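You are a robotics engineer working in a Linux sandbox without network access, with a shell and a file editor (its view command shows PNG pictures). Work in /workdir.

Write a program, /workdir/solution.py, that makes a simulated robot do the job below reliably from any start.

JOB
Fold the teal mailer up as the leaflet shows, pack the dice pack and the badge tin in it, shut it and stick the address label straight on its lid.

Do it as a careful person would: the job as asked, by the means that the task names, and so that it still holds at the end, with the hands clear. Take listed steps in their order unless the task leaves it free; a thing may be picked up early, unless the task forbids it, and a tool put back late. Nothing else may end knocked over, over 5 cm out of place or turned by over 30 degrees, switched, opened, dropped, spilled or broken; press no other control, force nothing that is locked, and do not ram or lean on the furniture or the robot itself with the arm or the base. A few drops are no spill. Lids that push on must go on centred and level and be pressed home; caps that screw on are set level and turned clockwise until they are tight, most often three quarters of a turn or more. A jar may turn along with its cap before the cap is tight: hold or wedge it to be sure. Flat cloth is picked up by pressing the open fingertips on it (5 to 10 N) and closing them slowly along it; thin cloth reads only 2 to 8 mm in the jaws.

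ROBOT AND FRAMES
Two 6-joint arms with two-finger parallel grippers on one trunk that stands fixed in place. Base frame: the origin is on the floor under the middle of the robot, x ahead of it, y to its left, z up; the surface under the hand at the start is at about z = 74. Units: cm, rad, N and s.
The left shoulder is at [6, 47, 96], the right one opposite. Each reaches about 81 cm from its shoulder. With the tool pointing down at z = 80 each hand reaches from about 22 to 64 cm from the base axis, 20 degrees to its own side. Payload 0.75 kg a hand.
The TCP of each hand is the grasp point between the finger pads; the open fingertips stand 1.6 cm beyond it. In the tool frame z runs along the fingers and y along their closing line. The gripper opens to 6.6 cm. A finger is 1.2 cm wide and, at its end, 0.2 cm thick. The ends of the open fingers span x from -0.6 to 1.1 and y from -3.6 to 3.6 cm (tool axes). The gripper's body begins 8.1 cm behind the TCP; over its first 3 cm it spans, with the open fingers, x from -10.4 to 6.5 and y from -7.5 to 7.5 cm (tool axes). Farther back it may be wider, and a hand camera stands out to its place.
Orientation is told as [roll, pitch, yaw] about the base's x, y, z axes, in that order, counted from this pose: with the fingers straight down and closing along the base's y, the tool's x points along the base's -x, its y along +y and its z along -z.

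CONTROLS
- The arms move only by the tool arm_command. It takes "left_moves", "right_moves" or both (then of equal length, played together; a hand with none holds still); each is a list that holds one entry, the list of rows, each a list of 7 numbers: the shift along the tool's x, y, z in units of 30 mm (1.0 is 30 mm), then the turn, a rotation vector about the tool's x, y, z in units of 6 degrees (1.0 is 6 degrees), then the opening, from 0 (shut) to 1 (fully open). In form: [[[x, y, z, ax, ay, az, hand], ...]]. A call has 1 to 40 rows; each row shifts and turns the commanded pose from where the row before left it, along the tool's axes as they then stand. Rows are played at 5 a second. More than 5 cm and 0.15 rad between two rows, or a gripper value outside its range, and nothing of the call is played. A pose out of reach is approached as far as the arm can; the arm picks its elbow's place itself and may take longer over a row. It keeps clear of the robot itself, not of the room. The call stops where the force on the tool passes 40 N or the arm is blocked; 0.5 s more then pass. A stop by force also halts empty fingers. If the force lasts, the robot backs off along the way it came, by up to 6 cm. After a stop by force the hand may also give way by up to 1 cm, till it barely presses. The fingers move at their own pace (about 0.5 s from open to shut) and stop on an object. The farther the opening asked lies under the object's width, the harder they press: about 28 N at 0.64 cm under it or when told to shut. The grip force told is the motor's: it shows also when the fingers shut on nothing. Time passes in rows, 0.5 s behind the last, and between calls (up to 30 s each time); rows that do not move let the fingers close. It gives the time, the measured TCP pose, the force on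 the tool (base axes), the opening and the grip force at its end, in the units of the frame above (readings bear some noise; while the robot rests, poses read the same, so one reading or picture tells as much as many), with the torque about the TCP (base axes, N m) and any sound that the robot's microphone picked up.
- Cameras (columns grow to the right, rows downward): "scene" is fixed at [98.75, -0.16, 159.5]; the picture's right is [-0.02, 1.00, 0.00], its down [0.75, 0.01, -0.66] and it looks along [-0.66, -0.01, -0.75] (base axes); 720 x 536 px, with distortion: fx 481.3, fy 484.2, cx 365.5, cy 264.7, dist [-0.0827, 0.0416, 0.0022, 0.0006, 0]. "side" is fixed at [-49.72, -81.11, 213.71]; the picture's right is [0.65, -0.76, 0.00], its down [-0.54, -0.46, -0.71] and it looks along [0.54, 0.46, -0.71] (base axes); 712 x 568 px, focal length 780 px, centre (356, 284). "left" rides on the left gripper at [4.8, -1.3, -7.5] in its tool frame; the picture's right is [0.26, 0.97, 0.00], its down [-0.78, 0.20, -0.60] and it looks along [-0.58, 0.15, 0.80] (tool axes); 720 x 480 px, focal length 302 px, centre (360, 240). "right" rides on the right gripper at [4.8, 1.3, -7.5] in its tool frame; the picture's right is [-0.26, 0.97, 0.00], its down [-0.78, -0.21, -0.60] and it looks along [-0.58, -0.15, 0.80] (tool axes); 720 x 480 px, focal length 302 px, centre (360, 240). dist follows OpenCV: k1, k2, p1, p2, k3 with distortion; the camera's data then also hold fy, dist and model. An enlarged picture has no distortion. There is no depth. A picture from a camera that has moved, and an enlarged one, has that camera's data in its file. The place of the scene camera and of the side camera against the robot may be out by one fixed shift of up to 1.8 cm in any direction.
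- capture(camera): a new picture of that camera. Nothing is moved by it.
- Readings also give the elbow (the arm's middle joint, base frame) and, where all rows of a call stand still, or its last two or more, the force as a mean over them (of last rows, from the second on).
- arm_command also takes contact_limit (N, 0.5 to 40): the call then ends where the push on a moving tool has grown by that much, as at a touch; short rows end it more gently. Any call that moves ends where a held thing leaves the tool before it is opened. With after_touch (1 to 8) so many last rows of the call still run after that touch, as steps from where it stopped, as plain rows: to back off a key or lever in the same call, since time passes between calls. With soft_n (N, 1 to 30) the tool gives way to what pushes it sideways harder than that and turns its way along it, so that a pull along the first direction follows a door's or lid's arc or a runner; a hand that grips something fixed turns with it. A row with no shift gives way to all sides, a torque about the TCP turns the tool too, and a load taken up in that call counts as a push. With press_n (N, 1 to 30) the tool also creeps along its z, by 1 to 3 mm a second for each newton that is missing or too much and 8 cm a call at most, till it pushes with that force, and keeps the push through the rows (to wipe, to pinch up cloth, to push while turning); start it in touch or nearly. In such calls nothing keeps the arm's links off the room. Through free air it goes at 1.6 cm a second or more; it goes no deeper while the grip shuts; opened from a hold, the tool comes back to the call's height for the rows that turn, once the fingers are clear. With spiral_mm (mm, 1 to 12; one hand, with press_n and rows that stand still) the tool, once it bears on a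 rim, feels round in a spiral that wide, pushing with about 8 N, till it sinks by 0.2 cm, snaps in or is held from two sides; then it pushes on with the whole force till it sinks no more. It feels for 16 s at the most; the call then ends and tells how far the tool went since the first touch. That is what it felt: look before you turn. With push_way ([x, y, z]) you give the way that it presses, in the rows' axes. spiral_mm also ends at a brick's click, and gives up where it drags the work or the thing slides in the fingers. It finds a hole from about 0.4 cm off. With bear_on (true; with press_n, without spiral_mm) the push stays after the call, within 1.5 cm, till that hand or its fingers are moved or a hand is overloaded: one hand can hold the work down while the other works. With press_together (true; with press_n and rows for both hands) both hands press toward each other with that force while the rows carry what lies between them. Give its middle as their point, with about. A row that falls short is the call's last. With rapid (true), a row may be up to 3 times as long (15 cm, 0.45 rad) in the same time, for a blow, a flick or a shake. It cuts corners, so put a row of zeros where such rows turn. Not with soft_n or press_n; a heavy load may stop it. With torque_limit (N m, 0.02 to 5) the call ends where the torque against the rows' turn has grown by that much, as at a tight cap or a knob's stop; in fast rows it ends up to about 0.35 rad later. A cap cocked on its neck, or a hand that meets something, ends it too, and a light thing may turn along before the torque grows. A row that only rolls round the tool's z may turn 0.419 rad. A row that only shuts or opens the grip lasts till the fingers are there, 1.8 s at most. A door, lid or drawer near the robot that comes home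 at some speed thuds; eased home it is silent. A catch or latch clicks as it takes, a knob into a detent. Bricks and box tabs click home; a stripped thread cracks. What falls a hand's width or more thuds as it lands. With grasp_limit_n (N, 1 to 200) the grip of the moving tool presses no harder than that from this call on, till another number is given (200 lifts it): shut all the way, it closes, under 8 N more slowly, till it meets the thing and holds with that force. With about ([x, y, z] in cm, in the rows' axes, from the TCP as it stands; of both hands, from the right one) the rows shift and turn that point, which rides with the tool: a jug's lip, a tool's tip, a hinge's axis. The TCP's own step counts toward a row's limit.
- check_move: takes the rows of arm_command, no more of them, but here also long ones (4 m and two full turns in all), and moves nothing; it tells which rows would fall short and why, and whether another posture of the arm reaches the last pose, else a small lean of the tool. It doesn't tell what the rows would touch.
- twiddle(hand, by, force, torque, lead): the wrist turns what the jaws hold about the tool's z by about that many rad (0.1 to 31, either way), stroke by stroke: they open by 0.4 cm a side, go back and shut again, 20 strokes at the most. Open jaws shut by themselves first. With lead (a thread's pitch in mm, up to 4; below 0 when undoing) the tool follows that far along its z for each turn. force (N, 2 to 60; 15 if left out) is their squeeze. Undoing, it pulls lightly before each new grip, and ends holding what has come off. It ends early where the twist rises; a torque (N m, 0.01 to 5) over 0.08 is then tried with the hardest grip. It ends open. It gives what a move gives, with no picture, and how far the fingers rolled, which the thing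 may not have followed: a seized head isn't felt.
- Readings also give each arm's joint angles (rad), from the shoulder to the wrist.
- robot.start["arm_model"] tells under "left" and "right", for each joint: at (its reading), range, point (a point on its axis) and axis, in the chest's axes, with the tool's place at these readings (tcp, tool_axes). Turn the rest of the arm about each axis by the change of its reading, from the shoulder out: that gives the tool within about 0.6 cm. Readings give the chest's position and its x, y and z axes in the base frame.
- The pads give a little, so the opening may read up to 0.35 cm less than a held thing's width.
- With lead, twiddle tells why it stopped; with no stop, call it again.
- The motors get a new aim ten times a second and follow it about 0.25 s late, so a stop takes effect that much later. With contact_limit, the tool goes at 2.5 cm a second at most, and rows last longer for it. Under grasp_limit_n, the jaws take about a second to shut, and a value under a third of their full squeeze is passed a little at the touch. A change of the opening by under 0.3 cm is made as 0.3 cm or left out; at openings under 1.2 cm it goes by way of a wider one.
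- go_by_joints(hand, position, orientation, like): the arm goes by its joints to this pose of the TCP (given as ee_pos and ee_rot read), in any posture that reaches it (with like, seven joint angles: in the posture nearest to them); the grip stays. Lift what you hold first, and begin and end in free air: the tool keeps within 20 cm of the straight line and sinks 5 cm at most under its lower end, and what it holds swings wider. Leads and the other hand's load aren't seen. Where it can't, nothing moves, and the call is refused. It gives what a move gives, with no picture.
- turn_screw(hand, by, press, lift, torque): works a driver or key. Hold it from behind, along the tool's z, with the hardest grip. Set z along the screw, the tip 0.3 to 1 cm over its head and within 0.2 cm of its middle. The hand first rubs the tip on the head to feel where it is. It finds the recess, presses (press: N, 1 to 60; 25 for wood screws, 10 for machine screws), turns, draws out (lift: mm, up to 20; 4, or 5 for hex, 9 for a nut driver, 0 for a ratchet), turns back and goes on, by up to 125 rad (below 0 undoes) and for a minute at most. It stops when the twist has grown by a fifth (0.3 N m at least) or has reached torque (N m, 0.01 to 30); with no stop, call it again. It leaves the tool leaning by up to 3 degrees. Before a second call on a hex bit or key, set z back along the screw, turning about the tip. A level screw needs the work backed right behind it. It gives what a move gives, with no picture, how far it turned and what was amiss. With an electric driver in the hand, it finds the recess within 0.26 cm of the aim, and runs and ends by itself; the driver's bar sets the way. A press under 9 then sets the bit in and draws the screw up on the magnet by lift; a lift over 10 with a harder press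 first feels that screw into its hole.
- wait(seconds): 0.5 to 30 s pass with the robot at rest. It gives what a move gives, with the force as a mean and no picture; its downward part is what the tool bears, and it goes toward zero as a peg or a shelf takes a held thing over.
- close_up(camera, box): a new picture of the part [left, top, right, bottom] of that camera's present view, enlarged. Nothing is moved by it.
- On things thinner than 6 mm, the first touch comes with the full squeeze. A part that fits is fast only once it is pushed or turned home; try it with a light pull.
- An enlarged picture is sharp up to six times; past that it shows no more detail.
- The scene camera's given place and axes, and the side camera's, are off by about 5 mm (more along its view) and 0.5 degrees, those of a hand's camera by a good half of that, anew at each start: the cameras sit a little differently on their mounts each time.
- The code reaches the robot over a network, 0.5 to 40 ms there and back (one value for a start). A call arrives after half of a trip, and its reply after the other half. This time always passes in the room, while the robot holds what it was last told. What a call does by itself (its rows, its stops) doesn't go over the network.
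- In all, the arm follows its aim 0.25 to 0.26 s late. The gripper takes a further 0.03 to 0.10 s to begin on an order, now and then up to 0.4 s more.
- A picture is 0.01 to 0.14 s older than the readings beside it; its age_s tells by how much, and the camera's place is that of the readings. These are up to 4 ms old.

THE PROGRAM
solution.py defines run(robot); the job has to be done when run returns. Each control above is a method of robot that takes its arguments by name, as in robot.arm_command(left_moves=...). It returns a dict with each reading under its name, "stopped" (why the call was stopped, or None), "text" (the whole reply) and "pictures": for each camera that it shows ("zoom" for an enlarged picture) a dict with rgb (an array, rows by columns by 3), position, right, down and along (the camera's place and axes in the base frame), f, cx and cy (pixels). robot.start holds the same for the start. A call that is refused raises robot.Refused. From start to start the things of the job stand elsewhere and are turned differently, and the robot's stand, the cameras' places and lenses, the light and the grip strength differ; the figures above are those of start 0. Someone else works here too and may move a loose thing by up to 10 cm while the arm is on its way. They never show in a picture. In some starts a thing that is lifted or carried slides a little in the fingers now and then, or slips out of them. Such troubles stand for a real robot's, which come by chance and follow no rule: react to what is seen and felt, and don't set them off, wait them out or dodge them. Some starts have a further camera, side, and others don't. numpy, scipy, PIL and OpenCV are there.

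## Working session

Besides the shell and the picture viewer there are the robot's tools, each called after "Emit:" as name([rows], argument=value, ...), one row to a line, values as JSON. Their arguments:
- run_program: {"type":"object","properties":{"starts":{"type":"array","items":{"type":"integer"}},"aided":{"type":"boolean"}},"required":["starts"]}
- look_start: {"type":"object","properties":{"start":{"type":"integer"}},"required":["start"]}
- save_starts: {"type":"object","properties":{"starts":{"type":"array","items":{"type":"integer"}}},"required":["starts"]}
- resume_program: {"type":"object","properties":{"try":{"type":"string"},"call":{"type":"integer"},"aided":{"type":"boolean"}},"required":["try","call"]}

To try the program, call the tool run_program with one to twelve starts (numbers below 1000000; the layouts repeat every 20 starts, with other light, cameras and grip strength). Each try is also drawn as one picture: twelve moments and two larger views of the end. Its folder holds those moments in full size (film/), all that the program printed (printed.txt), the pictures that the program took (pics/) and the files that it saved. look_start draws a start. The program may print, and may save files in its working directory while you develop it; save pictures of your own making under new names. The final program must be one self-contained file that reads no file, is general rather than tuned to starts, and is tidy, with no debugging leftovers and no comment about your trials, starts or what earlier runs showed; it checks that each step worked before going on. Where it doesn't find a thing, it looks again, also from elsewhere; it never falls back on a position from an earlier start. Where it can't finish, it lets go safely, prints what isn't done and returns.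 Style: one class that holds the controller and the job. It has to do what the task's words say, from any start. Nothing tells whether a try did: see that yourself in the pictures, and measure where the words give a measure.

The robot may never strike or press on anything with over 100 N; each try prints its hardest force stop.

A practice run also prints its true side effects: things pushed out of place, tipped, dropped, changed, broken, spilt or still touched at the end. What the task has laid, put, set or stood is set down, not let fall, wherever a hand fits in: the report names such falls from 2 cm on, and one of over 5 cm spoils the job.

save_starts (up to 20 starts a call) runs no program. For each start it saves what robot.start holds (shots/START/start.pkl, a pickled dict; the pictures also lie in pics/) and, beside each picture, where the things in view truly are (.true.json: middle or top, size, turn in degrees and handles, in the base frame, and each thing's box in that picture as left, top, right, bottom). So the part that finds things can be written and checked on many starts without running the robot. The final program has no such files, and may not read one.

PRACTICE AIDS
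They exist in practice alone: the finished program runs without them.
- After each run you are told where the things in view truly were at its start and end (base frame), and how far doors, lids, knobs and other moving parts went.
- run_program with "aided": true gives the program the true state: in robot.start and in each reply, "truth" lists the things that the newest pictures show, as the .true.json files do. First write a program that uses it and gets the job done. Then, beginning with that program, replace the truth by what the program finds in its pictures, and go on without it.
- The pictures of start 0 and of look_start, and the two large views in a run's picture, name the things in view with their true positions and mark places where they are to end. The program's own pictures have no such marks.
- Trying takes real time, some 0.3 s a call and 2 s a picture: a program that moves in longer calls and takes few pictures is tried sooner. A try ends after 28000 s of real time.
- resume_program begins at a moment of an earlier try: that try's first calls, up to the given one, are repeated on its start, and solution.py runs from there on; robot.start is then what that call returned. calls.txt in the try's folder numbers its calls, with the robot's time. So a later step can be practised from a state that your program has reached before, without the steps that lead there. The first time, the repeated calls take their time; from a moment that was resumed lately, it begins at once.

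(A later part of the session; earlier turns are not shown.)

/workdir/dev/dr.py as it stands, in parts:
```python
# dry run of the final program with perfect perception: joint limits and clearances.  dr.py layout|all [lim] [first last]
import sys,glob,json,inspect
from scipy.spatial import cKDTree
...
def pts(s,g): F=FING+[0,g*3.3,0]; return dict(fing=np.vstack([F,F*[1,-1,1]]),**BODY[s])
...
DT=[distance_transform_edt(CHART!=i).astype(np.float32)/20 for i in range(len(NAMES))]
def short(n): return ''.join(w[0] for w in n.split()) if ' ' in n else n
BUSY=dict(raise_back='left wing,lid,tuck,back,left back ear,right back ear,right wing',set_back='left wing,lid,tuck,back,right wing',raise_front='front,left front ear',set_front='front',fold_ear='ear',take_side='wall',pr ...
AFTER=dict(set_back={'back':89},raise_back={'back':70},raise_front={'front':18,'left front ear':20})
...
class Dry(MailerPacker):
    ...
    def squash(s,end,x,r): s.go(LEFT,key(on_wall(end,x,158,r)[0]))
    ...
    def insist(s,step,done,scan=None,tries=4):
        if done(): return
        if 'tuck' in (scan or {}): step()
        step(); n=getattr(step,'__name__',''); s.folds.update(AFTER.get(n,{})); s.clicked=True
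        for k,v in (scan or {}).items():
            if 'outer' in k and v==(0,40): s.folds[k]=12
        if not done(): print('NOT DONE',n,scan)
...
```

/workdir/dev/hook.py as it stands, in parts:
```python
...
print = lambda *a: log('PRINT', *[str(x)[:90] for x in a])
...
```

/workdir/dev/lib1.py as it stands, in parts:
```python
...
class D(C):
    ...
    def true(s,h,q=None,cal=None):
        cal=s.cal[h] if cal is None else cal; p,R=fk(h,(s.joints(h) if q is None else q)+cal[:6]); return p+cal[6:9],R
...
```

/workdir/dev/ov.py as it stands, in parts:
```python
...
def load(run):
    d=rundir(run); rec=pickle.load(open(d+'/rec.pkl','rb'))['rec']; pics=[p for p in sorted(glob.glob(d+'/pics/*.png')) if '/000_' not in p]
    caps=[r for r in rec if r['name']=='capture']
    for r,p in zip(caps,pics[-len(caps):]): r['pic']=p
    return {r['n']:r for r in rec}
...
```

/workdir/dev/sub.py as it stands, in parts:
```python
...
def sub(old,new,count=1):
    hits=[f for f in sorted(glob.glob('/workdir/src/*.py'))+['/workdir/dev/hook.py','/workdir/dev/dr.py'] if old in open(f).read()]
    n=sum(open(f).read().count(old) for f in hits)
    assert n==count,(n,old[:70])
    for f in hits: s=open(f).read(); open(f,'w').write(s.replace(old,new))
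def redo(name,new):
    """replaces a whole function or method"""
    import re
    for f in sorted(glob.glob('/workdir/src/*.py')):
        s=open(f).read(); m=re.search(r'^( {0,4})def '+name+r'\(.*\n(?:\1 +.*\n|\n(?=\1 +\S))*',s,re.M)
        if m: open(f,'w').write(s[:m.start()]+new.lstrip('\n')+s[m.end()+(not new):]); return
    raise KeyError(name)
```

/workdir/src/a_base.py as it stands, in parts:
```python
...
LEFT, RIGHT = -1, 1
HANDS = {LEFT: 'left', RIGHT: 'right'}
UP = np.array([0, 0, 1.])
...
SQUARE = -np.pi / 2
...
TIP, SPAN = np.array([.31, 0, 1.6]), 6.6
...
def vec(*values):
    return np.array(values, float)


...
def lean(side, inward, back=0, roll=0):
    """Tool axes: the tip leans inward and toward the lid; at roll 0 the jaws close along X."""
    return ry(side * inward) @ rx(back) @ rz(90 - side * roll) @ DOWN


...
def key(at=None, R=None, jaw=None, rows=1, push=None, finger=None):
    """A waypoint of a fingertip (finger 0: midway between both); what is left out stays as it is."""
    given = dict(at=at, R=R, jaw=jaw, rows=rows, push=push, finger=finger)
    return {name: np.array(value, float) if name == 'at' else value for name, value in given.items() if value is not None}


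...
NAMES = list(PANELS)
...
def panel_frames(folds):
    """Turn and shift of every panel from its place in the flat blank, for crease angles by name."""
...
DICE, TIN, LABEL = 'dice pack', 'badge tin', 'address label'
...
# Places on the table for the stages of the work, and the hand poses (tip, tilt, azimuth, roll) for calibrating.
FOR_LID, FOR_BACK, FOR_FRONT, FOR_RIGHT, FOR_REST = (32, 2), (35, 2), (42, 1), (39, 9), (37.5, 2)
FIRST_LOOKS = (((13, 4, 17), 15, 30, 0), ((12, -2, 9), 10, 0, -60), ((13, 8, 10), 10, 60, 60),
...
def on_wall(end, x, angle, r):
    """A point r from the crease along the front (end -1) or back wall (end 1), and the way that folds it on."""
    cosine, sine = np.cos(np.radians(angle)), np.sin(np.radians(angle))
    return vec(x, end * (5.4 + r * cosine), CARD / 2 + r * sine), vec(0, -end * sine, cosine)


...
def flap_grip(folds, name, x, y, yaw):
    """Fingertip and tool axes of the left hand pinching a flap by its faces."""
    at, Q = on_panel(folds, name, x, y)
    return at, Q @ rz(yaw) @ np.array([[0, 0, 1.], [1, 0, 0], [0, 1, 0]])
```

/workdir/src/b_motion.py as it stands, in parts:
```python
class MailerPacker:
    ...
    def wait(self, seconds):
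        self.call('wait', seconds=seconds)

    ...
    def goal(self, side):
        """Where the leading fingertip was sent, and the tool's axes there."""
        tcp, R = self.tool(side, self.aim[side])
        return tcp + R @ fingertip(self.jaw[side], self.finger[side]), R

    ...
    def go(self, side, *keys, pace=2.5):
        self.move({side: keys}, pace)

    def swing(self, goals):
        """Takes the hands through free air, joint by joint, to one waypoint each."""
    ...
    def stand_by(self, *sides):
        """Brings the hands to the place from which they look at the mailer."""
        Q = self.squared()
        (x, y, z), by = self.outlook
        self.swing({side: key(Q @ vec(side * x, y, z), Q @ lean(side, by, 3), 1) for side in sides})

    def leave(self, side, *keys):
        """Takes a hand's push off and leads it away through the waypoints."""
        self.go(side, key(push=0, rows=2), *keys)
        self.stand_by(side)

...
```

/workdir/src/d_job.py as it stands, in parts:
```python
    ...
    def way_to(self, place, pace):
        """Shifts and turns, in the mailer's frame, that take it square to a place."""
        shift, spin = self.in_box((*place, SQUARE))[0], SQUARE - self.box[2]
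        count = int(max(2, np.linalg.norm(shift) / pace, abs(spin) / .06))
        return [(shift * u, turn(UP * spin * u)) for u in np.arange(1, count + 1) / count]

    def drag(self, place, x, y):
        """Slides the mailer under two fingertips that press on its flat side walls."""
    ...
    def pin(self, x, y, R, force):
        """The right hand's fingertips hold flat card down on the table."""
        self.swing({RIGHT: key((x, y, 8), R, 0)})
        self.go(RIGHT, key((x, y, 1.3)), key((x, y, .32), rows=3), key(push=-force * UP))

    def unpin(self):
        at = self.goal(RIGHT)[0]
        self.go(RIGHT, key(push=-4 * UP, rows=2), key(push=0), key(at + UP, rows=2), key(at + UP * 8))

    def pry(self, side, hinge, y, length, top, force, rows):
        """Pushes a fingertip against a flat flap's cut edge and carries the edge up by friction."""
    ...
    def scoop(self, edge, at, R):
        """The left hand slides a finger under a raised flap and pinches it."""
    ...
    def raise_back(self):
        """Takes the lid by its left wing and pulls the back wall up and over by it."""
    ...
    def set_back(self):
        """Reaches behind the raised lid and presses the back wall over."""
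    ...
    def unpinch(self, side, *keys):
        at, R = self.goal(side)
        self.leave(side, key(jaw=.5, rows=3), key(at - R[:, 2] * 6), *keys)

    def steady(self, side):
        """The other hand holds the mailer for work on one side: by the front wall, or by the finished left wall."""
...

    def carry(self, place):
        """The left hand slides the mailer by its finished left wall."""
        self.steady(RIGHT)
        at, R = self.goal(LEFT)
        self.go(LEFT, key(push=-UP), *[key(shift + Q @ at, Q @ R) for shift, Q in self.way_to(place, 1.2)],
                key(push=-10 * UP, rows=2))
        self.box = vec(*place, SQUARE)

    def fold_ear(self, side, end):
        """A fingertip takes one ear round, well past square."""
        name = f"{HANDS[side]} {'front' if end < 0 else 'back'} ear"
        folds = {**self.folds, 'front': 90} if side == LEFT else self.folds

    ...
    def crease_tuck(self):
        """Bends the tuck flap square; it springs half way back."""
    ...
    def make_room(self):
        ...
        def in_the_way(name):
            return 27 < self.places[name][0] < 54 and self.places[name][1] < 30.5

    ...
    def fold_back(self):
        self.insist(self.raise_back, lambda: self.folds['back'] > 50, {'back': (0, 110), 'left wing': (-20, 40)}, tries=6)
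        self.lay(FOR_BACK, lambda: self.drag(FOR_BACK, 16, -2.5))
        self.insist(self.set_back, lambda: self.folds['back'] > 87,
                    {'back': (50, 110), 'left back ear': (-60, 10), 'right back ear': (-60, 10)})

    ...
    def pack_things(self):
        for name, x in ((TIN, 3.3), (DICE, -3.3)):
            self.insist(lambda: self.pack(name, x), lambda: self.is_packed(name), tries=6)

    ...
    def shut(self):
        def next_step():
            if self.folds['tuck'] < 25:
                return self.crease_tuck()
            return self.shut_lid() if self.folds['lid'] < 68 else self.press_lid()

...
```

View /workdir/runs/064_start2/film.png

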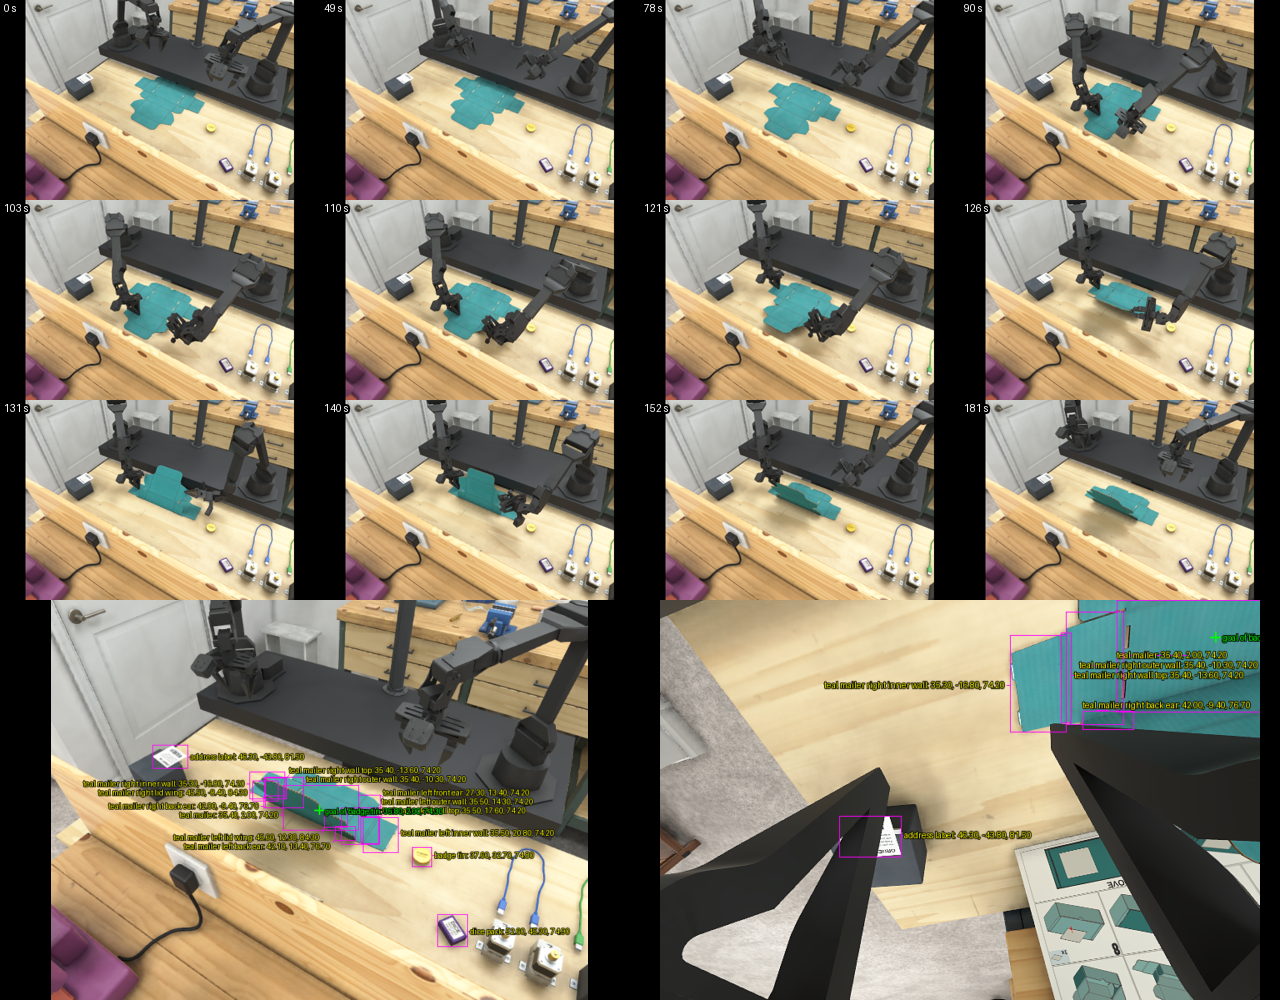

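```bash
cd /workdir && cat dev/sub.py && python3 - <<'E'
import sys; sys.path.insert(0,'dev'); from sub import *
redo('raise_back','''    def raise_back(self):
        """Takes the lid by its left wing and pulls the back wall up and over by it."""
        def wing(back, fold=None):
            fold = np.interp(back, [0, 60], [40, 8]) if fold is None else fold
            return flap_grip({'back': back, 'left wing': fold}, 'left wing', -11.4, 18, -18)

        first = self.folds['back'] * (self.folds['back'] > 28)
        if not first:
            self.pin(4, 16, lean(RIGHT, 35), 18)
            self.pry(LEFT, 8.22, 17.6, 4.92, top=42, force=5.5, rows=4)
            pinched = self.scoop((-13.1, 18.5), *wing(0))
            self.unpin()
            if not pinched:
                return self.stand_by(RIGHT)
        self.pin(17, 0, lean(RIGHT, 22), 16)
        if first:
            at, R = wing(first, 5)[0], wing(first)[1]
            self.swing({LEFT: key(at - R[:, 2] * 9 + [0, -8, 0], R, .8)})
            self.go(LEFT, key(at - R[:, 2] * 6), key(at, rows=4), key(*wing(first), jaw=0, rows=5), key(rows=2))
        self.go(LEFT, *[key(*wing(back)) for back in np.arange(130, first, -5)[::-1]])
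        self.wait(5)
        self.go(LEFT, *[key(*wing(*folds)) for folds in ((124, 4), (117, 0), (109, -12), (100, -22), (92, -22), (85, -5))])
        at, R = wing(85, -5)
        self.leave(LEFT, key(jaw=.5, rows=4), key(at - R[:, 2] * 6), key(at - R[:, 2] * 8 + [0, -8, 0]))
        self.unpin()
        self.stand_by(RIGHT)
        self.folds['back'] = 64
''')
redo('set_back','''    def set_back(self):
        """Reaches behind the raised lid and presses the back wall over."""
        def wall(angle, r=5, force=0, rows=1):
            at, way = on_wall(1, -4, angle, r)
            return key(at, push=way * force, rows=rows)

        def behind(angle):
            at = on_wall(1, -5.5, angle, 15)[0] + [0, 5.3, 0]
            return [key((-21, -2, 17), lean(LEFT, 40), 0), key(at + [-15, 0, 2], lean(LEFT, 45)), key(at)]

        self.pin(17, 0, lean(RIGHT, 22), 16)
        self.go(LEFT, *behind(self.folds['back']), key((-5, 9, 14.5)), key((-4, 4, 13.5), lean(LEFT, 32, -8)),
                wall(115, 9), key(R=lean(LEFT, 28, -8)), wall(128, 6, 1.5), wall(135, 5, 2.5, 3), wall(142, 5, 4, 3))
        self.squash(1, -4, 5)
        self.go(LEFT, wall(140), wall(125, 7), key((-4, 5, 14)), *behind(80)[::-1])
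        self.unpin()
        self.stand_by(*HANDS)
        self.folds.update({'back': 94, 'left back ear': -38, 'right back ear': -38})
''')
redo('fold_back','''    def fold_back(self):
        def next_step():
            if self.folds['back'] < 54:
                return self.raise_back()
            return self.set_back() if self.lies_at(FOR_BACK, 1.8) else self.drag(FOR_BACK, 16, -2.5)

        self.insist(next_step, lambda: self.folds['back'] > 87,
                    {'back': (0, 110), 'left back ear': (-60, 10), 'right back ear': (-60, 10)}, tries=12)
''')
redo('lay','''    def lies_at(self, place, leeway):
        return np.linalg.norm((self.box - (*place, SQUARE)) * (.75, .75, 13)) < leeway

    def lay(self, place, step):
        """Brings the mailer square to a place, with more leeway after each go."""
        leeway = iter(np.linspace(1, 2.5, 6))
        self.insist(step, lambda: self.lies_at(place, next(leeway)), tries=5)
''')
E
python3 - <<'E'
import re
s=open('/workdir/dev/dr.py').read()
s=s.replace("""        if 'tuck' in (scan or {}): step()
""","""        if 'tuck' in (scan or {}): step()
        if 'back' in (scan or {}): step(); s.folds['back']=float(os.environ.get('BACK',64)); step(); step(); s.folds['back']=89; return
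""").replace("import sys,glob","import os,sys,glob").replace("set_back='left wing,lid,tuck,back,right wing',","set_back='zz' if os.environ.get('BACK') else 'left wing,lid,tuck,back,right wing',")
open('/workdir/dev/dr.py','w').write(s)
E
BACK=55 python3 dev/dr.py 2 1.5 3 x;BACK=40 python3 dev/dr.py 2 1.5 3 x
```

```text
import glob
def sub(old,new,count=1):
    hits=[f for f in sorted(glob.glob('/workdir/src/*.py'))+['/workdir/dev/hook.py','/workdir/dev/dr.py'] if old in open(f).read()]
    n=sum(open(f).read().count(old) for f in hits)
    assert n==count,(n,old[:70])
    for f in hits: s=open(f).read(); open(f,'w').write(s.replace(old,new))
def redo(name,new):
    """replaces a whole function or method"""
    import re
    for f in sorted(glob.glob('/workdir/src/*.py')):
        s=open(f).read(); m=re.search(r'^( {0,4})def '+name+r'\(.*\n(?:\1 +.*\n|\n(?=\1 +\S))*',s,re.M)
        if m: open(f,'w').write(s[:m.start()]+new.lstrip('\n')+s[m.end()+(not new):]); return
    raise KeyError(name)
2 pin<raise_back:871 9 r.fing/table=1.4@8
2 pry<raise_back:882 10 l.fing/table=1.4@9
2 pry<raise_back:887 10 l.fing/table=1.4@0
2 scoop<raise_back:895 22 l.fing/table=1.0@4 l.rail/table=1.4@4
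2 unpin<raise_back:875 9 r.fing/table=1.4@2
2 raise_back<next_step:921 26 l.rail/platform=0.7@25 l.big/table=1.4@25
2 set_back<next_step:953 40 l.fing/tuck=0.4@20 l.fing/lid=1.2@22
rows 459
2 pin<raise_back:871 9 r.fing/table=1.4@8
2 pry<raise_back:882 10 l.fing/table=1.4@9
2 pry<raise_back:887 10 l.fing/table=1.4@0
2 scoop<raise_back:895 22 l.fing/table=1.0@4 l.rail/table=1.4@4
2 unpin<raise_back:875 9 r.fing/table=1.4@2
2 raise_back<next_step:921 26 l.rail/platform=0.7@25 l.big/table=1.4@25
rows 498
```

```bash
cd /workdir && cat > dev/t1.py <<'E'
import sys; sys.argv=['x','99']
src=open('/workdir/dev/dr.py').read().split("for i in (range(20)")[0]; exec(src)
def clear(at,R,folds,side=LEFT,g=0,names=('lid','tuck','left wing','back')):
    turns,shifts=panel_frames(folds); tcp=at-R@TIP; out={}
    for k,P in pts(side,g).items():
        P=P@R.T+tcp
        for j,nm in enumerate(NAMES):
            if nm not in names: continue
            Q=(P-shifts[j])@turns[j]; c=np.clip(np.round((Q[:,:2]+30)*20),0,1199).astype(int); out[k+'/'+nm]=np.hypot(DT[j][c[:,1],c[:,0]],Q[:,2]-.15).min()-.15
    return out
for a in (54,60,66,80):
  for off,r,x,by in((5.3,15,-5.5,45),(6,14.5,-6,48),(6,14,-6,52),(5.5,14,-6,55)):
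    at=on_wall(1,x,a,r)[0]+[0,off,0]; m={}
    for u in np.linspace(0,1,12):
        for k,v in clear(at+vec(-15,0,2)*u,lean(LEFT,by),{'back':a}).items(): m[k]=min(v,m.get(k,9))
    print(a,off,r,x,by,at.round(1),{k:round(v,1) for k,v in m.items() if v<3})
E
python3 dev/t1.py
```

```text
54 5.3 15 -5.5 45 [-5.5 19.5 12.3] {'fing/tuck': np.float64(0.4)}
54 6 14.5 -6 48 [-6.  19.9 11.9] {'fing/tuck': np.float64(1.3)}
54 6 14 -6 52 [-6.  19.6 11.5] {'fing/tuck': np.float64(1.4)}
54 5.5 14 -6 55 [-6.  19.1 11.5] {'fing/lid': np.float64(2.8), 'fing/tuck': np.float64(1.3)}
60 5.3 15 -5.5 45 [-5.5 18.2 13.1] {'fing/tuck': np.float64(0.9)}
60 6 14.5 -6 48 [-6.  18.7 12.7] {'fing/tuck': np.float64(1.7)}
60 6 14 -6 52 [-6.  18.4 12.3] {'fing/tuck': np.float64(1.9)}
60 5.5 14 -6 55 [-6.  17.9 12.3] {'fing/lid': np.float64(3.0), 'fing/tuck': np.float64(1.7)}
66 5.3 15 -5.5 45 [-5.5 16.8 13.9] {'fing/tuck': np.float64(1.3)}
66 6 14.5 -6 48 [-6.  17.3 13.4] {'fing/tuck': np.float64(2.2)}
66 6 14 -6 52 [-6.  17.1 12.9] {'fing/tuck': np.float64(2.4)}
66 5.5 14 -6 55 [-6.  16.6 12.9] {'fing/tuck': np.float64(2.2)}
80 5.3 15 -5.5 45 [-5.5 13.3 14.9] {'fing/tuck': np.float64(2.5)}
80 6 14.5 -6 48 [-6.  13.9 14.4] {}
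80 6 14 -6 52 [-6.  13.8 13.9] {}
80 5.5 14 -6 55 [-6.  13.3 13.9] {}
```

```bash
cd /workdir && python3 - <<'E'
import sys; sys.path.insert(0,'dev'); from sub import *
sub("at = on_wall(1, -5.5, angle, 15)[0] + [0, 5.3, 0]","at = on_wall(1, -6, angle, 14)[0] + [0, 6, 0]")
sub("key(at + [-15, 0, 2], lean(LEFT, 45)), key(at)]","key(at + [-14, 0, 2], lean(LEFT, 50)), key(at)]")
sub("key((-5, 9, 14.5)), key((-4, 4, 13.5), lean(LEFT, 32, -8)),","key((-5, 9, 13.5)), key((-4, 4, 13), lean(LEFT, 32, -8)),")
E
python3 dev/dr.py all .6 0,1,2,3 x 2>&1 | cut -c1-200 | head -60
```

```text
11 scoop<raise_back:895 22 l.fing/badg=0.3@4 l.rail/badg=0.3@8
15 scoop<raise_back:895 22 l.rail/badg=0.0@4
rows 857
```

```bash
cd /workdir && python3 - <<'E'
import sys; sys.path.insert(0,'dev'); from sub import *
sub("return 27 < self.places[name][0] < 54 and self.places[name][1] < 30.5","return 27 < self.places[name][0] < 61 and self.places[name][1] < 31")
E
dev/l 063_start0 4 13; python3 - <<'E'
import pickle,numpy as np,glob,json
for r in ('063_start0','063_start3'):
    R=pickle.load(open(f'/workdir/runs/{r}/rec.pkl','rb'))['rec']
    print(r,[(x['n'],x['where'].split('<')[-1][:8],(x['after'][0]*[1,1,57.3]).round(1).tolist()) for x in R if 'after' in x and x['n']>130])
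for i in range(20):
    T={t['name']:t for f in glob.glob(f'/workdir/shots/{i}/pics/*.true.json') for j in[json.load(open(f))] for t in (j if isinstance(j,list) else j['things'])}
    print(i,*[(round(T[n]['centre'][0]),round(T[n]['centre'][1]),round(T[n]['yaw'])) for n in('teal mailer','dice pack','badge tin','address label')])
E
```

```text
/workdir/runs/063_start0
== 4 folding the front wall @105 t=242 cpu=43
113 drag [0.1 0.0 0.2] 413 95 3 | bw 91/96 lbe -42/-37
129 raise_front [0.0 0.1 0.1] 393 96 4 | fw 16/17 bw 91/89 lfe 23/21
146 set_front [0.0 0 -0.1] 528 97 8 | fw 92/93 lfe -29/-31 rfe -29/-31
== 5 folding the left ears @146 t=362 cpu=50
159 fold_ears [0.1 -0.2 0.1] 227 94 6 | fw 87/88 lfe 95/97 lbe 76/76
== 6 raising the left wall @159 t=404 cpu=53
165 pry_side [0.1 -0.2 0] 212 96 7 | bw 84/83 low 13/13
172 leave [0.0 -0.2 0.3] 216 93 7 | lbe 76/92 low 49/48
180 leave [0.1 -0.2 -0.3] 199 96 8 | lbe 75/78 low 47/48 lwt 41/39
== 7 locking the left wall @180 t=456 cpu=57
186 CLICK roll_side<lock_side<_run_code
191 leave [0 -0.3 0.3] 210 90 6 | lfe 94/90 lbe 82/89 low 89/90 lwt 94/89 liw 94/90
== 8 folding the right ears @193 t=510 cpu=61
198 _run_code [0.1 0.1 0.1] 219 90 9 | bw 90/88 lbe 90/90
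209 fold_ears [0.2 0.2 0] 288 96 9 | rfe 96/96 rbe 89/88
== 9 raising the right wall @209 t=551 cpu=66
215 pry_side [0.1 0.1 -0.3] 287 97 11 | row 12/12
222 leave [0.0 0.1 0] 299 94 11 | row 49/90
225 _run_code [0 0.1 -0.6] 212 92 9 |
233 leave [0 0.1 -0.2] 264 93 11 | row 49/52 rwt 38/39
== 10 locking the right wall @233 t=607 cpu=70
237 CLICK roll_side<lock_side<_run_code
244 leave [0.1 0.1 -0.6] 275 91 10 | rfe 97/90 row 92/90 rwt 93/94 riw 94/86
== 11 packing @246 t=659 cpu=73
248   tin met 0.96 [0.2 -0.2 0.0]
251   tin met 0.99 [0.1 -0.1 0.0]
259   tin met 0.95 [-0.2 0.0 0.0]
263 look_inside [0.0 0.1 -0.3] 432 96 11 | rfe 90/90
265   pack met 0.99 [0.3 0 -0.8]
268   pack met 1.00 [0.2 -0.1 -0.6]
277   pack met 0.94 [-0.1 -0.1 -0.9]
281 look_inside [0.1 0.0 -0.5] 442 96 16 |
== 12 folding the wings @281 t=738 cpu=76
293 leave [0.2 0.0 0.3] 453 95 17 | l 1/4 llw 102/100
305 leave [0 0 0.0] 466 96 19 | l 3/3 rlw 102/99
== 13 shutting the lid @305 t=815 cpu=81
319 leave [0.1 0.0 0] 426 91 24 | l -2/0 tf 52/45
PRINT Trying again: the left hand cannot reach [-2.4  7.2 24.2]
331 shut [0.1 0 -0.6] 413 91 24 | l -2/0 tf 48/45
PRINT Trying again: the left hand cannot reach [-2.4  7.1 24.4]
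343 shut [0.1 0.0 -0.4] 415 90 20 | l -3/0 tf 48/45
PRINT Trying again: the left hand cannot reach [-2.4  7.3 24.4]
355 shut [0.2 0 -0.1] 402 89 23 | l -1/0 tf 48/45
PRINT Trying again: the left hand cannot reach [-2.4  7.  24.4]
367 shut [0.1 0 -0.5] 419 92 20 | l -1/0 tf 48/45
PRINT Trying again: the left hand cannot reach [-2.4  7.1 24.4]
379 shut [0.2 0.0 -0.2] 411 89 22 | l -2/0 tf 48/45
PRINT Trying again: the left hand cannot reach [-2.4  7.2 24.4]
391 shut [0 0.1 -0.1] 393 95 20 | l 2/0 tf 48/45
PRINT Trying again: the left hand cannot reach [-2.4  6.8 24.5]
403 shut [0.4 0 -0.8] 423 96 19 | l 0/0 tf 44/45
PRINT Not done: shutting the lid sticking the label on (the card does not stay as it should).
END 407 t 1090.9
063_start0 [(146, 'survey', [41.5, 1.7, -89.1]), (159, 'survey', [42.4, 0.7, -89.0]), (165, 'survey', [42.4, 0.7, -89.1]), (172, 'survey', [42.5, 0.7, -89.8]), (180, 'survey', [42.5, 0.8, -89.4]), (191, 'survey', [42.3, 0.8, -88.8]), (198, 'survey', [38.6, 9.1, -89.0]), (209, 'survey', [38.7, 9.4, -88.1]), (215, 'survey', [38.6, 9.5, -88.4]), (222, 'survey', [38.6, 9.5, -88.1]), (225, 'survey', [37.7, 1.9, -91.7]), (233, 'survey', [37.6, 1.8, -91.2]), (244, 'survey', [37.6, 1.8, -90.6]), (263, 'survey', [37.6, 1.6, -91.3]), (281, 'survey', [37.6, 1.5, -91.5]), (293, 'survey', [37.8, 1.6, -91.7]), (305, 'survey', [37.8, 1.5, -92.0]), (319, 'survey', [37.9, 1.5, -92.0]), (331, 'survey', [38.0, -0.4, -95.7]), (343, 'survey', [38.0, -0.3, -95.5]), (355, 'survey', [38.0, -0.4, -95.2]), (367, 'survey', [38.0, -0.4, -95.5]), (379, 'survey', [38.1, -0.4, -95.3]), (391, 'survey', [37.9, -0.4, -95.1]), (403, 'survey', [38.2, -1.2, -97.8])]
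063_start3 [(134, 'survey', [42.1, 1.7, -90.2]), (147, 'survey', [42.9, 1.1, -89.9]), (153, 'survey', [42.8, 1.1, -90.1]), (160, 'survey', [42.8, 0.9, -90.2]), (168, 'survey', [42.8, 0.9, -90.0]), (179, 'survey', [42.6, 1.0, -89.5]), (186, 'survey', [39.1, 9.1, -89.7]), (197, 'survey', [39.0, 9.2, -88.3]), (203, 'survey', [38.8, 9.3, -88.2]), (210, 'survey', [38.8, 9.4, -88.4]), (213, 'survey', [38.0, 2.2, -91.3]), (221, 'survey', [38.0, 2.1, -90.6]), (232, 'survey', [38.3, 2.0, -89.4]), (251, 'survey', [37.9, 1.8, -90.1]), (269, 'survey', [37.9, 1.7, -90.3]), (281, 'survey', [38.2, 1.7, -90.8]), (293, 'survey', [38.5, 1.6, -89.2]), (307, 'survey', [38.6, 1.9, -89.7]), (323, 'survey', [39.7, 1.6, -94.6])]
0 (32, -8, -61) (35, 45, 44) (58, 35, 121) (46, -41, -125)
1 (33, -4, -124) (53, 37, 18) (54, 28, 176) (40, -47, -75)
2 (26, 2, -92) (53, 45, 52) (38, 33, 99) (46, -44, -101)
3 (28, 1, -72) (57, 46, -69) (43, 44, -7) (39, -39, -59)
4 (29, -1, -97) (25, 28, 49) (40, 40, -103) (56, -47, -110)
5 (30, 9, -57) (64, 30, 175) (62, 37, 10) (57, -33, -76)
6 (32, -1, -113) (42, 34, 9) (57, 33, -35) (38, -50, -79)
7 (31, 11, -105) (63, 47, 8) (39, 38, -76) (55, -39, -109)
8 (32, -7, -72) (41, 38, 121) (61, 35, 97) (54, -46, -117)
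9 (27, 6, -69) (59, 34, 150) (48, 33, -176) (58, -43, -69)
10 (29, -1, -55) (65, 37, -30) (55, 41, 92) (35, -33, -106)
11 (34, -10, -67) (42, 28, -16) (57, 22, 125) (33, -58, -80)
12 (26, 0, -101) (37, 44, 9) (56, 44, 43) (54, -39, -98)
13 (30, 3, -116) (38, 40, 93) (64, 35, 91) (43, -33, -124)
14 (33, 2, -103) (40, 39, -36) (49, 39, -11) (35, -36, -88)
15 (32, -5, -112) (36, 32, 113) (56, 29, 66) (41, -42, -119)
16 (33, 7, -95) (36, 43, -21) (61, 44, -141) (37, -42, -81)
17 (28, -2, -76) (39, 37, 100) (62, 32, 169) (45, -49, -107)
18 (32, -11, -100) (51, 23, 133) (57, 34, -117) (45, -55, -116)
19 (26, 2, -94) (57, 48, 98) (33, 38, -72) (34, -36, -107)
```

```bash
cd /workdir && python3 - <<'E'
import sys; sys.path.insert(0,'dev'); from sub import *
sub("(39, 9), (37.5, 2)","(39, 9), (37, 3.5)")
redo('carry','''    def carry(self, place):
        """The left hand slides the mailer by its finished left wall."""
        self.steady(RIGHT)
        at, R = self.goal(LEFT)
        self.go(LEFT, key(push=-UP), *[key(shift + Q @ at, Q @ R) for shift, Q in self.way_to(place, 1.2)],
                key(push=-10 * UP, rows=2))
        self.box = vec(*place, SQUARE)

    def put_back(self):
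        self.carry(FOR_REST)
        self.unpinch(LEFT)
''')
sub("""        for name, x in ((TIN, 3.3), (DICE, -3.3)):
""","""        for name, x in ((TIN, 3.3), (DICE, -3.3)):
""")
sub("""            if self.folds['tuck'] < 25:
                return self.crease_tuck()
""","""            if self.folds['lid'] < 20 and not self.lies_at(FOR_REST, 2.2):
                return self.put_back()
            if self.folds['tuck'] < 25:
                return self.crease_tuck()
""")
E
python3 dev/dr.py all .4 9,10,11,12,13,14 x 2>&1 | cut -c1-200 | head -60
```

```text
0 fold_wing<insist:1136 24 rsing=0.23
0 leave<fold_wing:537 9 rsing=0.23
7 pick<pack:1262 43 lq5room=0.10
7 pick<pack:1263 2 lq5room=0.10
7 pick<pack:1272 14 lq5room=0.10
7 pick<pack:1274 3 lq5room=0.10
9 peel_label<stick_label:1349 21 rq1room=0.06
9 peel_label<stick_label:1350 24 rq1room=0.11
rows 1924
```

```bash
cd /workdir && sed -i 's/(39, 9), (37, 3.5)/(39, 9), (37.2, 2.5)/' src/a_base.py && python3 dev/dr.py 0,9,19 .4 9,10,11,12,13,14 x 2>&1 | cut -c1-200 | head; dev/mk
```

```text
0 fold_wing<insist:1136 24 rsing=0.25
0 leave<fold_wing:537 9 rsing=0.25
9 peel_label<stick_label:1349 21 rq1room=0.11
19 peel_label<stick_label:1349 21 r.body/platform=0.1@4
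rows 1924
```

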